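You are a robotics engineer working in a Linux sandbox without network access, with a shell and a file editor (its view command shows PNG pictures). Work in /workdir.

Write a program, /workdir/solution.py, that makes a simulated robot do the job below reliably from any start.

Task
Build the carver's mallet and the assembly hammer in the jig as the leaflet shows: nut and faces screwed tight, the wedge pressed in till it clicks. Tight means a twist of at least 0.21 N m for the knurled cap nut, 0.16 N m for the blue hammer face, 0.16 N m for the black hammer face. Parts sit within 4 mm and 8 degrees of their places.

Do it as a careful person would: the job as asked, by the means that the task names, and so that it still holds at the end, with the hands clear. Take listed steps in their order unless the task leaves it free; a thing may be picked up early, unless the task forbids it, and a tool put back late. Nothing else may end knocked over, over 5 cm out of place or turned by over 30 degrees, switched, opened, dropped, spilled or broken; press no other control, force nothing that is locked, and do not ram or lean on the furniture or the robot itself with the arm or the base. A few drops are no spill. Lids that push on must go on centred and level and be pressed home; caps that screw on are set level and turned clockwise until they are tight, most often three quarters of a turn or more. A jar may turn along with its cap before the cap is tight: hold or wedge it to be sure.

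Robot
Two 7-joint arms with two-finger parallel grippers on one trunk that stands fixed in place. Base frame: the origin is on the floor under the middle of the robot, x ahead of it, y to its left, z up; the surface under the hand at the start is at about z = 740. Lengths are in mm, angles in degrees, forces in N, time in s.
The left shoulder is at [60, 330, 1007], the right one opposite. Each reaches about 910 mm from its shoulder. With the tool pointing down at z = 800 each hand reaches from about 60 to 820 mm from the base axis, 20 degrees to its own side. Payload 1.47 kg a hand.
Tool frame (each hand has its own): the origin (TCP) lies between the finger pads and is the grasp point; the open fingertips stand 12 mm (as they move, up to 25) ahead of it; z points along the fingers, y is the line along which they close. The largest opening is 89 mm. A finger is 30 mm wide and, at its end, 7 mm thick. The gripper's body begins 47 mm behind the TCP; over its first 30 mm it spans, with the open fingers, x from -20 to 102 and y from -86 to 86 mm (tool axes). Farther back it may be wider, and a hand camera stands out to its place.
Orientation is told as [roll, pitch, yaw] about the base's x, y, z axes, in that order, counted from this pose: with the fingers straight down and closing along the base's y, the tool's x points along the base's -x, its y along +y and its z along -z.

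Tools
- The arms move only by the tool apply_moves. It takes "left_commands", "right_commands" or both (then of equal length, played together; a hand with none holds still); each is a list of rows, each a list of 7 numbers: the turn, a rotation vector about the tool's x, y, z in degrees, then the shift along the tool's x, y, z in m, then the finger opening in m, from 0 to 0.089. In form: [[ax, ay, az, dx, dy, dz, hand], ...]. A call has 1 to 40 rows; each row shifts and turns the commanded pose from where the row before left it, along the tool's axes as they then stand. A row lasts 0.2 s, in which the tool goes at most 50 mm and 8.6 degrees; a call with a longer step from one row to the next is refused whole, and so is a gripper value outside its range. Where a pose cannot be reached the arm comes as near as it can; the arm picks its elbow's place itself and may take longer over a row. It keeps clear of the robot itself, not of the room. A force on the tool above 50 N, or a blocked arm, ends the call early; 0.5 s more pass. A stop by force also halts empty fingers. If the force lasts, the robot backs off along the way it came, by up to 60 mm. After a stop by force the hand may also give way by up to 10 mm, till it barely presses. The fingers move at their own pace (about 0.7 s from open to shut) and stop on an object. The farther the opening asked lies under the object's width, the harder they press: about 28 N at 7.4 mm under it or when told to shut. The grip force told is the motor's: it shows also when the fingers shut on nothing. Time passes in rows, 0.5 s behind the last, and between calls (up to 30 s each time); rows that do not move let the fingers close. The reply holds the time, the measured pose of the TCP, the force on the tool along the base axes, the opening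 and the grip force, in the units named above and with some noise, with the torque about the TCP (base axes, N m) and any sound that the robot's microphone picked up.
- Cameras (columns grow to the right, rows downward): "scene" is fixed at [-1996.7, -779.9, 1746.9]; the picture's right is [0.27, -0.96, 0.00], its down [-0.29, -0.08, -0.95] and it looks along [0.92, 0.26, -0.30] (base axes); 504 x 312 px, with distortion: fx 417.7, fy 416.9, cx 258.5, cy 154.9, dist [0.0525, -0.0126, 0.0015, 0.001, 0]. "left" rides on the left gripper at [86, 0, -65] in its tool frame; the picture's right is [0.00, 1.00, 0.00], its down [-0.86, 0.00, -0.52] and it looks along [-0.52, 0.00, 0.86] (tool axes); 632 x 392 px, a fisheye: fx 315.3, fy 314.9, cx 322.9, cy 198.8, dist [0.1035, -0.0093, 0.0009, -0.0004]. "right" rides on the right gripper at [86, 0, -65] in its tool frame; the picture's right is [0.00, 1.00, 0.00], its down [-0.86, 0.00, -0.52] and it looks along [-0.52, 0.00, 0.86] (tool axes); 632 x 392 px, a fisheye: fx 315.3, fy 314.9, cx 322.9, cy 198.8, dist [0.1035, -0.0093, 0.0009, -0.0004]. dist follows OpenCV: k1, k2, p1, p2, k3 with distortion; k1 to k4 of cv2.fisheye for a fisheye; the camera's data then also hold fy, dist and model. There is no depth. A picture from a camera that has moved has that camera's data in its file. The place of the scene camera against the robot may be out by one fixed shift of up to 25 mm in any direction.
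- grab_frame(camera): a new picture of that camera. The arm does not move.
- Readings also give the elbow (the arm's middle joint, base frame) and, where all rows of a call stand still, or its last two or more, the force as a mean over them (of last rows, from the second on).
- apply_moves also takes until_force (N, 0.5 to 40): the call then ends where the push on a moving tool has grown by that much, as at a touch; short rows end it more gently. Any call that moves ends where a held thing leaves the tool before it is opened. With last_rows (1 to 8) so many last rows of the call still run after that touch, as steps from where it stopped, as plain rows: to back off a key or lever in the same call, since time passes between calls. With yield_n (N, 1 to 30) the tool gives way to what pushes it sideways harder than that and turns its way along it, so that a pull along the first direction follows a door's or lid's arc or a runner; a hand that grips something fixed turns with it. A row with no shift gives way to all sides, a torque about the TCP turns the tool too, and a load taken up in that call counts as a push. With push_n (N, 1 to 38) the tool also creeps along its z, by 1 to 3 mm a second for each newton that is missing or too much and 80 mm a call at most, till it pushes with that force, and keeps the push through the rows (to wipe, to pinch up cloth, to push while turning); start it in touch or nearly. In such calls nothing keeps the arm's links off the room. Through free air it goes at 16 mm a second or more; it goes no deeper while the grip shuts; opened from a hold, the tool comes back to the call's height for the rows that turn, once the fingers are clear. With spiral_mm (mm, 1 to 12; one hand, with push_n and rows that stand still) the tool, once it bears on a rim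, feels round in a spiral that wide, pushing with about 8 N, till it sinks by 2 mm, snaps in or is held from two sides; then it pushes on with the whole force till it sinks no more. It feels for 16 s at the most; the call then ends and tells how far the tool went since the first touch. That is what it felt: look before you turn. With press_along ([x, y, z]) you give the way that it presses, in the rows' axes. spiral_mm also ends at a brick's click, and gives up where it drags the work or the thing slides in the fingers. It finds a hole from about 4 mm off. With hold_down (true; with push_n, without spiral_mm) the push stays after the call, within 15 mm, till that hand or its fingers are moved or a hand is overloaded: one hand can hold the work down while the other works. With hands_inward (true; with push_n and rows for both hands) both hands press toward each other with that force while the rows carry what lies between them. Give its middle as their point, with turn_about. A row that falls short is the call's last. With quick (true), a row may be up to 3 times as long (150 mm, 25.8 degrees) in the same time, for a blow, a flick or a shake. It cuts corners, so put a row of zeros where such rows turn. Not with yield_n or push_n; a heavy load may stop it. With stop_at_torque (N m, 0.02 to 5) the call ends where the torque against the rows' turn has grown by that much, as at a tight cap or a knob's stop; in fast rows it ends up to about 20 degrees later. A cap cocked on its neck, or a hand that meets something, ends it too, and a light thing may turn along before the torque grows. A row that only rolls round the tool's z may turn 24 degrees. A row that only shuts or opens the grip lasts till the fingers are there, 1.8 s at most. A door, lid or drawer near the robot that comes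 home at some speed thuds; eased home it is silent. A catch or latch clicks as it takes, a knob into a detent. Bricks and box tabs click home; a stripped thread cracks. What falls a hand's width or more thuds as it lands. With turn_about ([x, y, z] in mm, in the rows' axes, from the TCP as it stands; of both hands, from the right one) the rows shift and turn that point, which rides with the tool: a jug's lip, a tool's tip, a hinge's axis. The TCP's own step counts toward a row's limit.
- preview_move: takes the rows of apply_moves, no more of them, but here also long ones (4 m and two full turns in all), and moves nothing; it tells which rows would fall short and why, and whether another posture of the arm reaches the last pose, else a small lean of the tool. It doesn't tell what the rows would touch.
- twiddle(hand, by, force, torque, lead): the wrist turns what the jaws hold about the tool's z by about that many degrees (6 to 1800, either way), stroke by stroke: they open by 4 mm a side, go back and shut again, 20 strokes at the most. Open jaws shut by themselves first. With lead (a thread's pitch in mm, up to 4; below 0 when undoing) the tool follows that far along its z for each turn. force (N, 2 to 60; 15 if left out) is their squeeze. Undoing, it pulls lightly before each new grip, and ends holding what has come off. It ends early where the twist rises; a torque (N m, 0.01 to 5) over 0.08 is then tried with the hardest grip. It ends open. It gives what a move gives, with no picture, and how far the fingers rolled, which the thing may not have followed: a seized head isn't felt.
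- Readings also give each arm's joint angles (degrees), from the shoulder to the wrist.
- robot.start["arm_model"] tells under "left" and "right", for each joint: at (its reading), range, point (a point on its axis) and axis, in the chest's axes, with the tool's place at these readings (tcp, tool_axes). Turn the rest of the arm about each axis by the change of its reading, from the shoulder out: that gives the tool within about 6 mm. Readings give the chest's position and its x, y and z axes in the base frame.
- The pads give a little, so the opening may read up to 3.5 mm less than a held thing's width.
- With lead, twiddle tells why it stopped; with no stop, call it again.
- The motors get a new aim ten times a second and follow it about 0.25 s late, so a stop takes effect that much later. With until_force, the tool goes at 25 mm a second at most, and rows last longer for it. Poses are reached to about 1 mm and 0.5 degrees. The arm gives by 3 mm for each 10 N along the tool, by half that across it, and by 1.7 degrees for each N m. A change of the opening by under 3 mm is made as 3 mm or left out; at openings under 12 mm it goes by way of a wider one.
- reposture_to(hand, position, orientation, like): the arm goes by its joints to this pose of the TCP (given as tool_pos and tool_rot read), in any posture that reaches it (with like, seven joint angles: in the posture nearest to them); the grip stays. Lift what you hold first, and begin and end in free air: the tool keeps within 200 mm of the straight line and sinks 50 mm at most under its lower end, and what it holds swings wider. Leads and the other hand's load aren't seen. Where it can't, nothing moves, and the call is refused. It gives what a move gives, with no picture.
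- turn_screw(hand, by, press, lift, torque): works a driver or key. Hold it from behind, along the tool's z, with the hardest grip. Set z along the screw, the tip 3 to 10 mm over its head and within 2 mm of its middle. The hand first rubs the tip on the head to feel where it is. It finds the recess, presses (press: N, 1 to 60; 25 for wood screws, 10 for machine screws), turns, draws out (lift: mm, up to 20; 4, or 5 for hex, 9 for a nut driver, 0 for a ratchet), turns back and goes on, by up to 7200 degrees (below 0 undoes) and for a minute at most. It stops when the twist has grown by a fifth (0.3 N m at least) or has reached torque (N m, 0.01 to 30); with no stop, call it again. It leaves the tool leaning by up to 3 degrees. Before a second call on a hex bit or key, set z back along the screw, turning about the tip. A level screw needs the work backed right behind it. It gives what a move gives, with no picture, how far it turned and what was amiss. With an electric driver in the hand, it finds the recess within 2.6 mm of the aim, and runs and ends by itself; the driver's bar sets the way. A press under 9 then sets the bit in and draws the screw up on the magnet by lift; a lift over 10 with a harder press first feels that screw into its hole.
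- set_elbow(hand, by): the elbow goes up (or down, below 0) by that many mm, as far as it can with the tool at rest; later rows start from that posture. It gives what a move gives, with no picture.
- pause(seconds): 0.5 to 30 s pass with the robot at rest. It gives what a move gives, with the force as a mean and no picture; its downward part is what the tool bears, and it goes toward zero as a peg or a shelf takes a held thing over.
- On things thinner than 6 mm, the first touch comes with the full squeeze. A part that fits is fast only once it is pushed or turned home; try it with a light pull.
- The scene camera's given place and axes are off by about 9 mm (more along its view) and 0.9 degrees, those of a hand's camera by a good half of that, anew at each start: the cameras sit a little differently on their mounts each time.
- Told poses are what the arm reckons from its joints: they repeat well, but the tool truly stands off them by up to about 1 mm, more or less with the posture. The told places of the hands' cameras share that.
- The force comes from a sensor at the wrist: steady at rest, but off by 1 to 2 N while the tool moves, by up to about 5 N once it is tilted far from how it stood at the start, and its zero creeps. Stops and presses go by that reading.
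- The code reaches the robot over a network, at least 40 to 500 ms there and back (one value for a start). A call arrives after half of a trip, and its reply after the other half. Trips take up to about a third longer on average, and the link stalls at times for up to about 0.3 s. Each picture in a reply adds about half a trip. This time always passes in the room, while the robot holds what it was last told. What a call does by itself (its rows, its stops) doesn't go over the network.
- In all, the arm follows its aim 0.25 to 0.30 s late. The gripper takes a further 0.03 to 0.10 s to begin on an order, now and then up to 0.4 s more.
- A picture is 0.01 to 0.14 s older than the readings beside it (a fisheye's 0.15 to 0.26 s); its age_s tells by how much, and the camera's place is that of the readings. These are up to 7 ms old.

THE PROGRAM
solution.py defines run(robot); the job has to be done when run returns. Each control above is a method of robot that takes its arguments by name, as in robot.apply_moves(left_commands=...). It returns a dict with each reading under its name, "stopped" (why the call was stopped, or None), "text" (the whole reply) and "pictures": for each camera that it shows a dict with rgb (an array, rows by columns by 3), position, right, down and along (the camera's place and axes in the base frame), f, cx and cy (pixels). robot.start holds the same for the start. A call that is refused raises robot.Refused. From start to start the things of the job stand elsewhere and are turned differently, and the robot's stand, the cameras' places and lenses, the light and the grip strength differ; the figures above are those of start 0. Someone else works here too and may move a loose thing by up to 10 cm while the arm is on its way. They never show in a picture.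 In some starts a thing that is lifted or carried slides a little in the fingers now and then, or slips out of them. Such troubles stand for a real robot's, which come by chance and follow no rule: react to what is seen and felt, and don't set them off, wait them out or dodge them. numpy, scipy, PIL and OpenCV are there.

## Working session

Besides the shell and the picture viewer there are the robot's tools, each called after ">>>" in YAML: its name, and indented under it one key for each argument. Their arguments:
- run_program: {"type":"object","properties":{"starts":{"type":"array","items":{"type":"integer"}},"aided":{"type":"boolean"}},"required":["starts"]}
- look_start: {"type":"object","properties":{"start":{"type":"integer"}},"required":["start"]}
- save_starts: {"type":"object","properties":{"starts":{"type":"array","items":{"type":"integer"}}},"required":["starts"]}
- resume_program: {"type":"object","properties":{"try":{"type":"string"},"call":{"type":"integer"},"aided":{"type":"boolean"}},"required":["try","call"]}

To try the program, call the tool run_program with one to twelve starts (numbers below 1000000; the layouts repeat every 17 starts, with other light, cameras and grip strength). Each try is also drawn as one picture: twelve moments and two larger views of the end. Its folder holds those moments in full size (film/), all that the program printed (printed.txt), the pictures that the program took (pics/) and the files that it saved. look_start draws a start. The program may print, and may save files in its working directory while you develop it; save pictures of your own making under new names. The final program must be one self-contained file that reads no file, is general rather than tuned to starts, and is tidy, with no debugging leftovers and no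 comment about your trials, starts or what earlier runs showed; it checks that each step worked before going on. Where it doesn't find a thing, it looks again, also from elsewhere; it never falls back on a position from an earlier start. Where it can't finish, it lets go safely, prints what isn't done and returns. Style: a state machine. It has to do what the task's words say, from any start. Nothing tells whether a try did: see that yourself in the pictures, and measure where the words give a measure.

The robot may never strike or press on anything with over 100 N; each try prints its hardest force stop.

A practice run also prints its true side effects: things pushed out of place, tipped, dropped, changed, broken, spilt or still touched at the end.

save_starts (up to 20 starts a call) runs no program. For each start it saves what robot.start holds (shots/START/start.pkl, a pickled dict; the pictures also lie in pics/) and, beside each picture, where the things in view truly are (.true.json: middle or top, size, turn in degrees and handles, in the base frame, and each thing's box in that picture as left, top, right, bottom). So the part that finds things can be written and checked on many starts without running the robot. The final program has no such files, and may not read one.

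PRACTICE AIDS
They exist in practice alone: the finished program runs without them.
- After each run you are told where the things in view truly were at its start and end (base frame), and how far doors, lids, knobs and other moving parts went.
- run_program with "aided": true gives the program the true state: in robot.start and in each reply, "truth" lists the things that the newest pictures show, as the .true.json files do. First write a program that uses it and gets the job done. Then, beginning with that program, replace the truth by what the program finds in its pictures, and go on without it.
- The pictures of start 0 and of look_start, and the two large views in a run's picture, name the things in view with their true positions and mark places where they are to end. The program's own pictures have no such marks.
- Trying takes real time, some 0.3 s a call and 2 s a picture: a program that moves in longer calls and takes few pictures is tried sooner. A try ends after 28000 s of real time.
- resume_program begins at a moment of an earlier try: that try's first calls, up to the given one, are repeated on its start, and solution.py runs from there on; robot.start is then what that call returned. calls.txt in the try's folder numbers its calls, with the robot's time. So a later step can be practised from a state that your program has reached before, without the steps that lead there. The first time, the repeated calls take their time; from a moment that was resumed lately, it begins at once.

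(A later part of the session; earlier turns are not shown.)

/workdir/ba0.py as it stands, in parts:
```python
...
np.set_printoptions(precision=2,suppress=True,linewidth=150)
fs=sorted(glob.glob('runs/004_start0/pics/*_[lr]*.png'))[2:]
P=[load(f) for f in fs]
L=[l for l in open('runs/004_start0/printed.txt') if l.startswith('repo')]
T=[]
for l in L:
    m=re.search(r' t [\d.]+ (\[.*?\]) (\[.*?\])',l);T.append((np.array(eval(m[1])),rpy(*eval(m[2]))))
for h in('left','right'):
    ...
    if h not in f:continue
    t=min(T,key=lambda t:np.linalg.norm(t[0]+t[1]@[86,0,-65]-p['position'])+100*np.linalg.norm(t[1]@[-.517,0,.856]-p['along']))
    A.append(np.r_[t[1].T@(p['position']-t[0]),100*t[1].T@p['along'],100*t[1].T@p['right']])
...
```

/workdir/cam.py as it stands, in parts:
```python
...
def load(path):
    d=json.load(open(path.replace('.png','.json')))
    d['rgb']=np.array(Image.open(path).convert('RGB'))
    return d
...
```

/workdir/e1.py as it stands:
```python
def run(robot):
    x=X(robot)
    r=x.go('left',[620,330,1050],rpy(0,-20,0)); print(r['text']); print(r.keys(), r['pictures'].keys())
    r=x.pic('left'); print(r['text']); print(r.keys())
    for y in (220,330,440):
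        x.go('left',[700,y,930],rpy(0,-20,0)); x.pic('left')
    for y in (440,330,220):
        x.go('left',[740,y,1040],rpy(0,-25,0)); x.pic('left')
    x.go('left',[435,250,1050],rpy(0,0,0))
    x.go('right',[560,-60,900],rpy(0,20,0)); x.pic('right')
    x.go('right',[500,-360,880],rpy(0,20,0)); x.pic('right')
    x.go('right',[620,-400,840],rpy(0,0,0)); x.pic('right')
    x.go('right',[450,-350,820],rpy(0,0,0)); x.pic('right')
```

```bash
cd /workdir; mkdir -p src
cat > src/00_base.py <<'E'
"""Builds the carver's mallet and the assembly hammer in their jig.

Lengths are mm, angles degrees, forces N. A pose is a 4 x 4 matrix.
"""
import itertools
from dataclasses import dataclass

import cv2
import numpy as np
from scipy.optimize import least_squares
from scipy.spatial.transform import Rotation

HANDS = ("left", "right")
X, Y, Z = np.eye(3)


# ---------------------------------------------------------------- geometry

def shift(x=0.0, y=0.0, z=0.0):
    pose = np.eye(4)
    pose[:3, 3] = x, y, z
    return pose


def turn(axis, angle=1.0):
    pose = np.eye(4)
    pose[:3, :3] = cv2.Rodrigues(np.radians(angle) * np.asarray(axis, float))[0]
    return pose


def nudge(step):
    """The pose of three shifts and a rotation vector."""
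    pose = turn(step[3:6])
    pose[:3, 3] = step[:3]
    return pose


def rotvec(pose):
    return Rotation.from_matrix(pose[:3, :3]).as_rotvec(degrees=True)


def inverse(pose):
    out = np.eye(4)
    out[:3, :3] = pose[:3, :3].T
    out[:3, 3] = -pose[:3, 3] @ pose[:3, :3]
    return out


def carry(pose, points):
    return np.asarray(points) @ pose[:3, :3].T + pose[:3, 3]


def place(pose):
    return pose[:3, 3].copy()


def moved(pose, offset):
    return shift(*offset) @ pose


def length(vectors):
    return np.linalg.norm(vectors, axis=-1)


def unit(vectors):
    return vectors / np.maximum(length(vectors), 1e-9)[..., None]


def dot(a, b):
    return np.sum(a * b, axis=-1)


def heading(vector):
    return np.degrees(np.arctan2(vector[1], vector[0]))


def angle_between(a, b):
    return np.degrees(np.arccos(np.clip(dot(unit(a), unit(b)), -1, 1)))


def blend(a, b, share):
    """The pose that lies this share of the straight way from a to b."""
    pose = a @ turn(rotvec(inverse(a) @ b), share)
    pose[:3, 3] += share * (place(b) - place(a))
    return pose


POINTING_DOWN = turn(Y, 180)


def read_pose(reply, hand):
    pose = shift(*reply[hand + "_tool_pos"])
    pose[:3, :3] = Rotation.from_euler("xyz", reply[hand + "_tool_rot"], degrees=True).as_matrix()
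    return pose @ POINTING_DOWN


E
cat > src/10_shape.py <<'E'
# ------------------------------------------------------------------ shapes

def oval(a, b, power, count):
    """Points and outward normals round a superellipse."""
    phi = np.arange(count) * 2 * np.pi / count
    way = np.stack([np.cos(phi), np.sin(phi)], axis=1)
    way /= (np.sum(abs(way) ** power, axis=1) ** (1 / power))[:, None]
    normal = unit(np.sign(way) * abs(way) ** (power - 1) / (a, b))
    return np.c_[way * (a, b), np.zeros(count)], np.c_[normal, np.zeros(count)]


class Shape:
    """A rigid thing: the edges that a camera sees of it and the room that it fills."""

    RAY_STEPS = np.r_[1.5:12:1.5, 12:60:3, 60:140:5]

    def __init__(self, spacing=2.0):
        self.spacing = spacing
        self.edges = np.zeros((0, 13))
        self.skins = []
        self.solids = []
        self.hollows = []

    def add_edge(self, points, tangents, normal_a, normal_b, rounding=0.0):
        columns = np.broadcast_arrays(points, tangents, normal_a, normal_b)
        self.edges = np.r_[self.edges, np.c_[np.hstack(columns), np.full(len(points), rounding)]]

    def add_line(self, start, end, normal_a=Z, normal_b=Z, rounding=0.0):
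        start, way = np.asarray(start, float), np.subtract(end, start)
        count = max(2, int(length(way) / self.spacing))
        shares = (np.arange(count)[:, None] + 0.8) / (count + 0.6)
        self.add_edge(start + shares * way, unit(way), normal_a, normal_b, rounding)

    def add_rim(self, centre, a, b, facing, side, power=2, rounding=0.0):
        """An oval edge. Facing: 1 up, -1 down, 0 painted on a wall. Side: 1 outer, -1 bore, 0 painted on a face."""
        points, out = oval(a, b, power, max(16, int(np.pi * (a + b) / self.spacing)))
        flat, wall = facing * Z, side * out
        self.add_edge(points + centre, np.cross(Z, out), flat if facing else wall, wall if side else flat, rounding)

    def add_loft(self, sections, power=2, pose=np.eye(4), hollow=False):
        """A body through oval sections (z, half width in x, half width in y)."""
        z, a, b = np.array(sections, float).T
        back = inverse(pose)

        def depth(points):
            p = carry(back, points)
            half_x, half_y = np.interp(p[..., 2], z, a), np.interp(p[..., 2], z, b)
            x, y = abs(p[..., 0]) + 1e-6, abs(p[..., 1]) + 1e-6
            share = ((x / half_x) ** power + (y / half_y) ** power) ** (1 / power)
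            return np.minimum(np.hypot(x, y) * (1 / share - 1), np.minimum(p[..., 2] - z[0], z[-1] - p[..., 2]))

        (self.hollows if hollow else self.solids).append(depth)
        if not hollow:
            levels = np.linspace(z[0] + 1, z[-1] - 1, max(2, int((z[-1] - z[0]) / self.spacing)))
            grid = np.array([oval(np.interp(h, z, a), np.interp(h, z, b), power, 48)[0] + h * Z for h in levels])
            grid = carry(pose, grid)
            around = np.roll(grid, -1, axis=1) - np.roll(grid, 1, axis=1)
            self.skins.append((grid, unit(np.cross(around, np.gradient(grid, axis=0)))))

    def add_turned(self, profile, pose=np.eye(4), hollow=False):
        self.add_loft([(z, radius, radius) for z, radius in profile], 2, pose, hollow)

    def add_box(self, low, high, rounding=0.0, edges=True):
        middle, half = np.add(low, high) / 2, np.subtract(high, low) / 2
        self.solids.append(lambda points: np.min(half - abs(points - middle), axis=-1))
        if edges:
            for (along, u, v), s, t in itertools.product(((X, Y, Z), (Y, Z, X), (Z, X, Y)), (-1, 1), (-1, 1)):
                centre = middle + (s * u + t * v) * half
                self.add_line(centre - along * half, centre + along * half, s * u, t * v, rounding)

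    def depth(self, points):
        """About how far the points lie inside the thing; below zero outside."""
        inside = np.max([solid(points) for solid in self.solids], axis=0)
        for hollow in self.hollows:
            inside = np.minimum(inside, -hollow(points))
        return inside

    def hides(self, points, eye, margin):
        rays = points[:, None] + unit(eye - points)[:, None] * self.RAY_STEPS[:, None]
        return np.max(self.depth(rays), axis=1) > -margin

    def outline(self, eye):
        """Points, tangents and weights of the edges that are seen from there."""
        points, tangents, normal_a, normal_b, rounding = np.hsplit(self.edges, [3, 6, 9, 12])
        sight = unit(eye - points)
        front_a, front_b = dot(normal_a, sight), dot(normal_b, sight)
        painted = dot(normal_a, normal_b) > 0.99
        crease = (front_a > 0) & (front_b > 0)
        corner = normal_a + normal_b
        grazing = unit(np.cross(tangents, sight))
        grazing *= np.sign(dot(grazing, corner))[:, None]
        points = points + rounding * (np.where(crease[:, None], unit(corner), grazing) - corner)
        seen = np.maximum(front_a, front_b) > np.where(painted, 0.25, 0.0)
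        found = [(points[seen], tangents[seen], np.where(crease & ~painted, 0.3, 1.0)[seen])]
        for grid, normals in self.skins:
            front = dot(normals, eye - grid)
            i, j = np.nonzero(front * np.roll(front, -1, axis=1) < 0)
            k = (j + 1) % grid.shape[1]
            share = (front[i, j] / (front[i, j] - front[i, k]))[:, None]
            limb = grid[i, j] * (1 - share) + grid[i, k] * share
            normal = normals[i, j] * (1 - share) + normals[i, k] * share
            found.append((limb, unit(np.cross(normal, eye - limb)), np.ones(len(limb))))
        points, tangents, weights = (np.concatenate(column) for column in zip(*found))
        seen = ~self.hides(points, eye, -0.35)
        return points[seen], tangents[seen], weights[seen]


E
cat > src/20_view.py <<'E'
# ----------------------------------------------------------------- cameras

def fingertip(opening):
    """How far the fingertips stand ahead of the TCP."""
    return np.interp(opening, (0, 15, 30, 50, 70, 89), (25.0, 25.0, 24.2, 21.7, 17.6, 12.0))


class Camera:
    """A hand's fisheye, with corrections to the mount and lens that the robot tells."""

    DOUBT = np.array([4, 4, 4, 0.6, 0.6, 0.6, 1.0, 1.0, 1.0])

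    def __init__(self, picture, tool):
        told = shift(*picture["position"])
        axes = np.array([picture["right"], picture["down"], picture["along"]]).T
        told[:3, :3] = Rotation.from_matrix(axes).as_matrix()
        self.told_mount = inverse(tool) @ told
        self.focal = np.array([picture["f"], picture["fy"]])
        self.centre = np.array([picture["cx"], picture["cy"]])
        self.distortion = np.r_[1.0, picture["dist"]][::-1]
        self.correction = np.zeros(len(self.DOUBT))

    @property
    def mount(self):
        return self.told_mount @ nudge(self.correction)

    def pixels(self, points):
        radius = np.hypot(points[..., 0], points[..., 1]) + 1e-9
        theta = np.arctan2(radius, points[..., 2])
        scale = theta * np.polyval(self.distortion, np.minimum(theta, 1.5) ** 2) / radius
        focal, centre = self.focal + self.correction[6], self.centre + self.correction[7:9]
        return points[..., :2] * scale[..., None] * focal + centre


def sample(image, pixels, outside=0):
    flat = pixels.reshape(len(pixels), -1, 2).astype(np.float32)
    values = cv2.remap(image, flat, None, cv2.INTER_LINEAR, borderValue=[outside] * 4)
    return values.reshape(pixels.shape[:-1] + image.shape[2:])


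class View:
    """One picture of a hand's camera, taken at rest."""

    def __init__(self, camera, rgb, tool, opening):
        self.camera, self.tool = camera, tool
        self.rgb = cv2.GaussianBlur(np.asarray(rgb, np.float32), (0, 0), 0.7)
        self.noise = 0.3 + np.median(length(np.diff(self.rgb, axis=1)))
        self.fingers = Shape()
        tip = fingertip(opening)
        for side in (-1, 1):
            for thickness, front, back in ((8, tip, -50), (20, tip - 25, -50), (45, tip - 50, -50)):
                near, far = sorted((side * opening / 2, side * (opening / 2 + thickness)))
                self.fingers.add_box((-15.5, near, back), (15.5, far, front), edges=False)

    @property
    def pose(self):
        return self.tool @ self.camera.mount

    def pixels(self, points):
        return self.camera.pixels(carry(inverse(self.pose), points))

    def shows(self, points, others=()):
        """Which points lie in the picture, with neither the fingers nor the other (shape, pose) before them."""
        pixels = self.pixels(points)
        seen = np.all((pixels > 4) & (pixels < np.array(self.rgb.shape[1::-1]) - 5), axis=-1)
        for shape, pose in [(self.fingers, self.tool), *others]:
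            back = inverse(pose)
            seen &= ~shape.hides(carry(back, points), place(back @ self.pose), 0.5)
        return seen

E
cat > ds.py <<'E'
# dataset of run 004 as Views
import glob,re,pickle,json
from PIL import Image
for f in sorted(glob.glob('src/[0-2]*.py')): exec(compile(open(f).read(),f,'exec'))
np.set_printoptions(precision=2,suppress=True,linewidth=170)
def load004():
    st=pickle.load(open('shots/0/start.pkl','rb'))
    cams={h:Camera(st['pictures'][h],read_pose(st,h)) for h in HANDS}
    T=[]
    for l in open('runs/004_start0/printed.txt'):
        if l.startswith('repo'):
            m=re.search(r' t [\d.]+ (\[.*?\]) (\[.*?\])',l);T.append(read_pose({'a_tool_pos':eval(m[1]),'a_tool_rot':eval(m[2])},'a'))
    V={}
    for f in sorted(glob.glob('runs/004_start0/pics/*_[lr]*.png'))[2:]:
        j=json.load(open(f[:-3]+'json'));h='left' if 'left' in f else 'right';n=int(f.split('/')[-1][:3])
        t=min(T,key=lambda t:length(place(t@cams[h].mount)-j['position'])+100*length((t@cams[h].mount)[:3,2]-j['along']))
        o={143:70,145:50,147:30,149:15,151:0}.get(n,88.8)
        V[n]=View(cams[h],np.array(Image.open(f).convert('RGB')),t,o);V[n].raw=np.array(Image.open(f).convert('RGB'))
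    return cams,V
def orth(v,pose,x0,x1,y0,y1,s,grid=10):
    A,B=np.meshgrid(np.arange(x1,x0,-s),np.arange(y1,y0,-s),indexing='ij')
    im=cv2.remap(v.raw,v.pixels(carry(pose,np.dstack([A,B,0*A]))).astype(np.float32),None,cv2.INTER_CUBIC)
    for x in np.arange(np.ceil(x0/grid)*grid,x1,grid):
        for y in np.arange(np.ceil(y0/grid)*grid,y1,grid): cv2.circle(im,(int(round((y1-y)/s)),int(round((x1-x)/s))),1,(0,255,255),-1)
        cv2.putText(im,'%d'%x,(0,int((x1-x)/s)+4),0,.35,(255,255,255))
    for y in np.arange(np.ceil(y0/grid)*grid,y1,grid): cv2.putText(im,'%d'%y,(int((y1-y)/s)-8,10),0,.35,(255,255,255))
    return im
def save(f,rows):
    rows=[np.hstack(r) for r in rows];w=max(r.shape[1] for r in rows)
    Image.fromarray(np.vstack([np.pad(r,((0,0),(0,w-r.shape[1]),(0,0))) for r in rows]).astype(np.uint8)).save(f)
E
cat > t1.py <<'E'
from ds import *
cams,V=load004()
CA=shift(86.3,0,-64.4);CA[:3,:3]=np.array([[0,1,0],[-.8559,0,-.5172],[-.5172,0,.8559]]).T
for h,c in (('left',[.32,.05,6.29,-.45,.37,.27]),('right',[.1,-3.53,1.8,-.61,.07,.5])):
    d=inverse(cams[h].told_mount)@CA@nudge(np.array(c));cams[h].correction[:6]=np.r_[place(d),rotvec(d)]
    print(cams[h].correction)
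pickle.dump({h:cams[h].correction for h in HANDS},open('cal0.pkl','wb'))
J=shift(619.65,-49.6,740)@turn(Z,-.1)
save('v/a.png',[[orth(V[177],J@shift(z=10.5),-110,110,-125,125,.25),orth(V[59],J@shift(z=55),-110,110,-125,125,.25)[:,100:]]])
E
python3 t1.py
```

```text
[-0.04 -0.44  5.76 -0.47  0.3   0.31  0.    0.    0.  ]
[-0.44 -2.97  2.2  -0.66 -0.07  0.52  0.    0.    0.  ]
```

View /workdir/v/a.png

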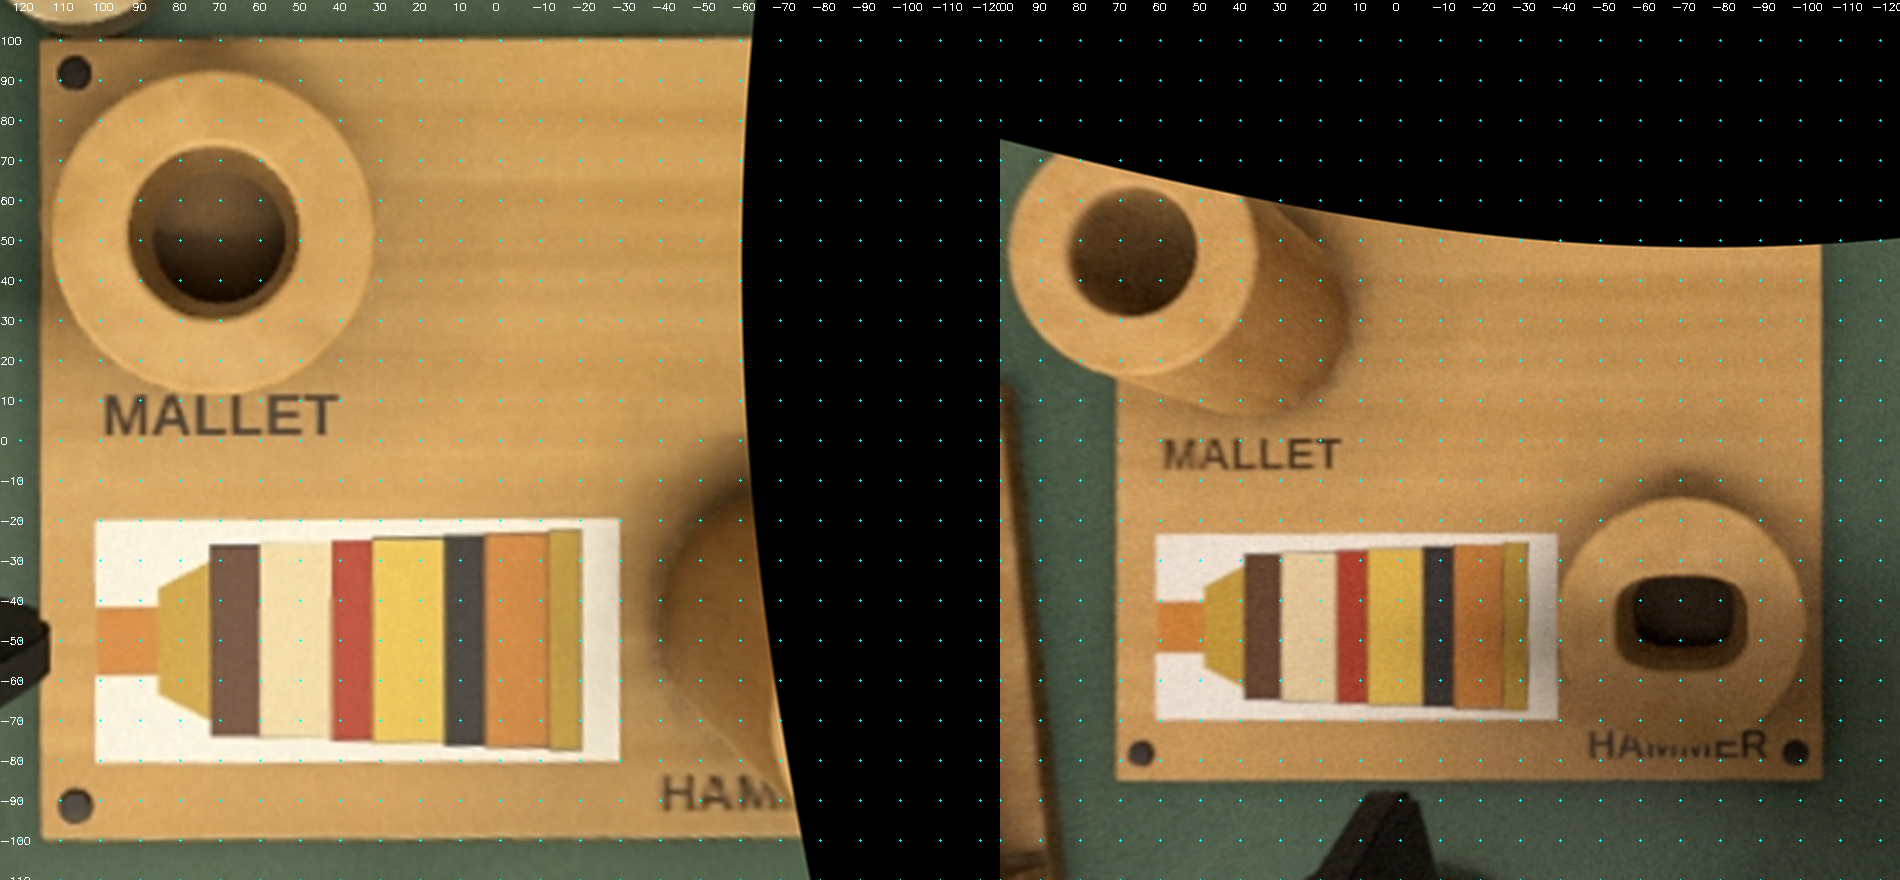

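```bash
cd /workdir; cat >> src/20_view.py <<'E'
    def trace(self, shape, pose, others=()):
        """The visible outline of a shape: its points, their pixels, the normals there, and weights."""
        points, tangents, weights = shape.outline(place(inverse(pose) @ self.pose))
        seen = self.shows(carry(pose, points), others)
        points, tangents = points[seen], tangents[seen]
        pixels = self.pixels(carry(pose, points))
        way = unit(self.pixels(carry(pose, points + 0.1 * tangents)) - pixels)
        return points, pixels, way[:, ::-1] * (1, -1), weights[seen]

    def nearest_edges(self, pixels, normals, reach):
        """For each pixel the distance along its normal to the likeliest edge, and how clear that is."""
        steps = np.arange(-np.ceil(reach) - 1.5, np.ceil(reach) + 1.6, 0.5)
        line = pixels[:, None] + steps[:, None] * normals[:, None]
        aside = (normals[:, ::-1] * (1, -1))[:, None]
        before, middle, after = (sample(self.rgb, line + k * aside) for k in (-1.3, 0, 1.3))
        colour = ((before + middle + after) / 3) ** GAMMA
        colour /= GAMMA * np.mean(colour, axis=(1, 2), keepdims=True) ** (1 - 1 / GAMMA) + 1e-6
        slope = length(colour[:, 2:] - colour[:, :-2])
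        askew = length(after - before)[:, 2:-2] / 2.6
        left, top, right, steps = slope[:, :-2], slope[:, 1:-1], slope[:, 2:], steps[2:-2]
        peak = (top >= left) & (top > right) & (top > 1.5 * askew)
        clear = peak * np.clip(top / self.noise - 1.0, 0, None)
        best = np.argmax(np.sqrt(clear) * np.exp(-(steps / reach) ** 2), axis=1)
        left, top, right, clear = (a[np.arange(len(best)), best] for a in (left, top, right, clear))
        offsets = steps[best] + 0.25 * (left - right) / np.minimum(left - 2 * top + right, -1e-6)
        return np.where(clear > 0, offsets, 0.0), clear / (clear + 1.0)


GAMMA = 1.0


@dataclass
class Match:
    """Outline points of a shape and the picture's edges that they belong on."""
    view: View
    points: np.ndarray
    targets: np.ndarray
    normals: np.ndarray
    weights: np.ndarray
    clear: np.ndarray

    def gaps(self, pose):
        return dot(self.view.pixels(carry(pose, self.points)) - self.targets, self.normals)

    def support(self, pose):
        return np.sum(self.weights * np.minimum(2 * self.clear, 1) * np.exp(-(self.gaps(pose) / 1.3) ** 2))


def match_outline(view, shape, pose, reach, others=()):
    points, pixels, normals, weights = view.trace(shape, pose, others)
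    if len(points) < 8:
        return None
    offsets, clear = view.nearest_edges(pixels, normals, reach)
    return Match(view, points, pixels + offsets[:, None] * normals, normals, weights, clear)


def soften(gaps, scale):
    """Residuals whose squares give the Cauchy loss."""
    return np.sign(gaps) * scale * np.sqrt(np.log1p((gaps / scale) ** 2))


E
cat >> ds.py <<'E'
def draw(v,items,sc=2,crop=None):
    im=cv2.resize(v.raw,None,fx=sc,fy=sc,interpolation=cv2.INTER_CUBIC);allp=[]
    for sh,po in items:
        _,px,_,w=v.trace(sh,po);allp.append(px)
        for p,k in zip(px,w): cv2.circle(im,tuple(int(round(x)) for x in((p+.5)*sc-.5)*16),10,(0,255,255) if k>.5 else (255,0,255),-1,cv2.LINE_AA,4)
    if crop:
        a=np.concatenate(allp);c=((a.min(0)+a.max(0))/2*sc) if len(a) else np.array(im.shape[1::-1])/2
        im=cv2.getRectSubPix(im,crop,(float(int(c[0]))+.5,float(int(c[1]))+.5))
    return np.ascontiguousarray(im[::-1,::-1])
def freefit(make,par,pose,sig,views,cams=None,sched=(4,3,2,1.5,1.5),others=(),lens=1,fixed=()):
    """Gauss-Newton with free shape parameters (nearest-outline linearisation)."""
    from scipy.spatial import cKDTree
    par=dict(par);names=[n for n in par if n not in fixed];sig=np.array(sig,float)+1e-6;tot=np.zeros(6)
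    for reach in sched:
        sh=make(**par);M=[m for m in(match_outline(v,sh,pose,reach,others) for v in views) if m]
        g=np.concatenate([m.gaps(pose) for m in M]);w=np.concatenate([m.weights*m.clear for m in M])/(1+(g/(reach/3))**2)
        J=[];pri=[];cur=[]
        for i in range(6):J.append((np.concatenate([m.gaps(pose@nudge(np.eye(6)[i]*.01)) for m in M])-g)/.01);pri.append(sig[i]);cur.append(tot[i])
        for n in names:
            s2=make(**{**par,n:par[n]+.05});col=[]
            for m in M:
                p2,t2,_=s2.outline(place(inverse(pose)@m.view.pose));d,i=cKDTree(p2).query(m.points);e=p2[i]-m.points;e-=t2[i]*dot(e,t2[i])[:,None];e[length(e)>.2]=0
                col.append(dot(m.view.pixels(carry(pose,m.points+e))-m.view.pixels(carry(pose,m.points)),m.normals)/.05)
            J.append(np.concatenate(col));pri.append(1);cur.append(0)
        for c in (cams or {}).values():
            for i in range(9):
                c.correction[i]+=.01;J.append((np.concatenate([m.gaps(pose) for m in M])-g)/.01);c.correction[i]-=.01;pri.append(c.DOUBT[i]*(lens if i>5 else 1));cur.append(c.correction[i])
        J=np.array(J).T;P=np.diag(1/np.array(pri)**2)
        d=-np.linalg.solve(J.T@(J*w[:,None])+P,J.T@(g*w)+P@cur)
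        pose=pose@nudge(d[:6]);tot+=d[:6]
        for k,n in enumerate(names):par[n]+=d[6+k]
        for k,c in enumerate((cams or {}).values()):c.correction+=d[6+len(names)+9*k:][:9]
    print('n',len(M),'med',np.median(abs(g[w>.05])).round(3),'sup',round(sum(m.support(pose) for m in M)/sum(m.weights.sum() for m in M),3),place(pose),pose[:3,0],pose[:3,2],{k:round(float(v),2) for k,v in par.items()})
    return par,pose
E
cat > t2.py <<'E'
import ds
from ds import *
cams,V=load004()
def jig(top=11,px=100,py=115,sx=91,sy=106,sr=4.2,sz=11.4,c0=-80,c1=-20,c2=101,c3=-30,cz=11,s0=60,s1=42,s2=32,s3=13.8,s4=3.7,mx=48,my=70,mr=16.5,R=31,H=55,hx=-48,hy=-70,ha=12,hb=16.5,hp=3.2):
    s=Shape(3.0);s.add_box((-px,-py,0),(px,py,top),0.3)
    s.edges=s.edges[s.edges[:,2]>top-.01]
    for a in(-1,1):
        for b in(-1,1):s.add_rim((a*sx,b*sy,sz),sr,sr,1,0)
    for x in(c0,c1):s.add_line((x,c2,cz),(x,c3,cz))
    for y in(c2,c3):s.add_line((c0,y,cz),(c1,y,cz))
    for y in(s0,s1,s2,s3,s4):s.add_line((-72,y,cz),(-28,y,cz))
    for x,y,a,b,p in((mx,my,mr,mr,2),(hx,hy,ha,hb,hp)):
        s.add_turned([(top,R),(H,R)],shift(x,y));s.add_loft([(top,a,b),(H+5,a,b)],p,shift(x,y),hollow=True)
        s.add_rim((x,y,H),R,R,1,1);s.add_rim((x,y,H),a,b,1,-1,p)
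    return s
import inspect
def defaults(f):return {k:v.default for k,v in inspect.signature(f).parameters.items()}
if __name__=='__main__':
  vs=[V[n] for n in V if n<63 or 152<n<180]
  for gam,lens in((1,.001),(2.2,.001),(2.2,10)):
    ds.GAMMA=gam
    for h,c in pickle.load(open('cal0.pkl','rb')).items():cams[h].correction=c
    par,J=freefit(jig,defaults(jig),shift(619.65,-49.6,740)@turn(Z,-.1),[5,5,0,0,0,2],vs,cams,lens=lens)
    print([c.correction for c in cams.values()])
  pickle.dump({h:cams[h].correction for h in HANDS},open('cal1.pkl','wb'))
  save('v/a.png',[[draw(V[n],[(jig(**par),J)],2,(900,700)) for n in r] for r in((59,172),)])
E
time python3 t2.py
```

```text
n 22 med 0.458 sup 0.725 [619.57 -49.71 740.  ] [ 1. -0. -0.] [0. 0. 1.] {'top': 10.59, 'px': 100.61, 'py': 115.45, 'sx': 91.83, 'sy': 106.68, 'sr': 4.21, 'sz': 10.91, 'c0': -80.65, 'c1': -20.01, 'c2': 101.53, 'c3': -29.29, 'cz': 11.42, 's0': 60.56, 's1': 42.64, 's2': 32.21, 's3': 14.44, 's4': 4.22, 'mx': 50.07, 'my': 70.51, 'mr': 16.75, 'R': 31.69, 'H': 52.52, 'hx': -45.8, 'hy': -70.33, 'ha': 12.29, 'hb': 16.8, 'hp': 2.89}
[array([ 0.07, -0.33,  4.5 , -0.47,  0.27,  0.35, -0.  , -0.  , -0.  ]), array([-0.21, -3.33,  1.  , -0.7 , -0.09,  0.59, -0.  , -0.  ,  0.  ])]
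n 22 med 0.463 sup 0.724 [619.53 -49.71 740.  ] [ 1. -0. -0.] [0. 0. 1.] {'top': 10.47, 'px': 100.33, 'py': 115.14, 'sx': 91.83, 'sy': 106.67, 'sr': 4.56, 'sz': 10.83, 'c0': -80.41, 'c1': -20.13, 'c2': 101.37, 'c3': -29.03, 'cz': 11.35, 's0': 60.24, 's1': 42.97, 's2': 31.97, 's3': 14.87, 's4': 3.84, 'mx': 50.07, 'my': 70.45, 'mr': 17.05, 'R': 31.55, 'H': 52.44, 'hx': -45.8, 'hy': -70.27, 'ha': 12.69, 'hb': 17.19, 'hp': 2.87}
[array([ 0.07, -0.47,  4.59, -0.49,  0.27,  0.35, -0.  , -0.  , -0.  ]), array([-0.19, -3.5 ,  1.01, -0.74, -0.09,  0.6 , -0.  , -0.  ,  0.  ])]
n 22 med 0.444 sup 0.732 [619.55 -49.71 740.  ] [ 1. -0. -0.] [0. 0. 1.] {'top': 10.82, 'px': 100.29, 'py': 115.18, 'sx': 91.83, 'sy': 106.74, 'sr': 4.56, 'sz': 11.13, 'c0': -80.4, 'c1': -20.12, 'c2': 101.45, 'c3': -29.1, 'cz': 11.56, 's0': 60.28, 's1': 42.98, 's2': 31.99, 's3': 14.81, 's4': 3.84, 'mx': 50.07, 'my': 70.46, 'mr': 17.06, 'R': 31.51, 'H': 52.6, 'hx': -45.83, 'hy': -70.33, 'ha': 12.69, 'hb': 17.15, 'hp': 2.87}
[array([-0.03, -0.57,  5.61, -0.13,  0.05,  0.36, -1.55, -1.41, -2.19]), array([-0.27, -3.25,  2.85, -0.76, -0.24,  0.62, -2.72, -0.92,  0.39])]
real	1m9.768s
user	1m11.193s
sys	0m0.253s
```

View /workdir/v/a.png

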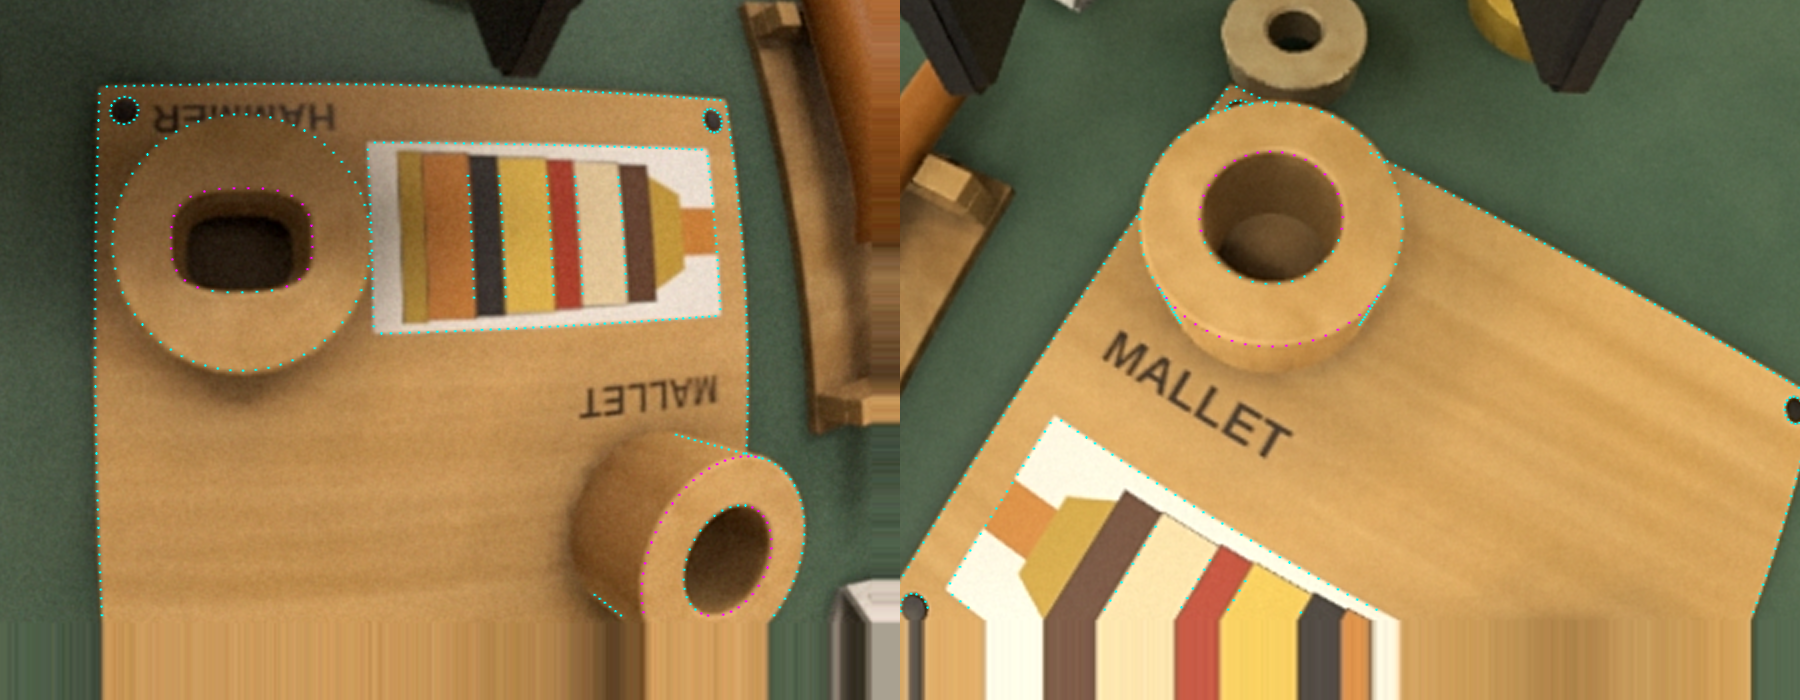

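```bash
cd /workdir; cat > t3.py <<'E'
from ds import *
cams,V=load004()
cams['left'].correction[:6]=[0.07,-0.33,4.5,-0.47,0.27,0.35];cams['right'].correction[:6]=[-0.21,-3.33,1.,-0.7,-0.09,0.59]
pickle.dump({h:cams[h].correction for h in HANDS},open('cal1.pkl','wb'))
s=.15
save('v/a.png',[[orth(V[197],shift(575,132,770)@turn(Z,96),-25,25,-130,130,s)],[orth(V[125],shift(607,-241,767)@turn(Z,87),-25,25,-130,130,s)],
 [orth(V[92],shift(590,-366,762)@turn(Z,-10),-32,32,-62,62,s),orth(V[103],shift(679,-449,750)@turn(Z,-144),-32,32,-25,25,s),orth(V[71],shift(459,-139,752)@turn(Z,-64),-32,32,-22,22,s),orth(V[82],shift(439,-232,752),-32,32,-22,22,s)]])
def cr(n,P,w=120,k=4):
    u=V[n].pixels(np.array(P,float));return cv2.resize(cv2.getRectSubPix(V[n].raw,(w,w),(float(int(u[0]))+.5,float(int(u[1]))+.5)),(460,460),interpolation=cv2.INTER_CUBIC)[::-1,::-1]
g=lambda a:(255*(a/255.)**.65)
save('v/b.png',[[g(cr(133,[705,-246,767])),g(cr(133,[679,-449,747],50)),g(cr(90,[679,-449,747],60)),g(cr(68,[439,-232,750],70))],
 [g(cr(205,[655,282,747],70)),g(cr(84,[459,-139,746],70)),g(cr(106,[673,-357,752],100)),g(cr(209,[685,143,770],90))],
 [g(cv2.resize(V[n].raw[190:,100:560],None,fx=4/3,fy=4/3)[::-1,::-1]) for n in(141,145,151)]])
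E
python3 t3.py
```

```text
(no output)
```

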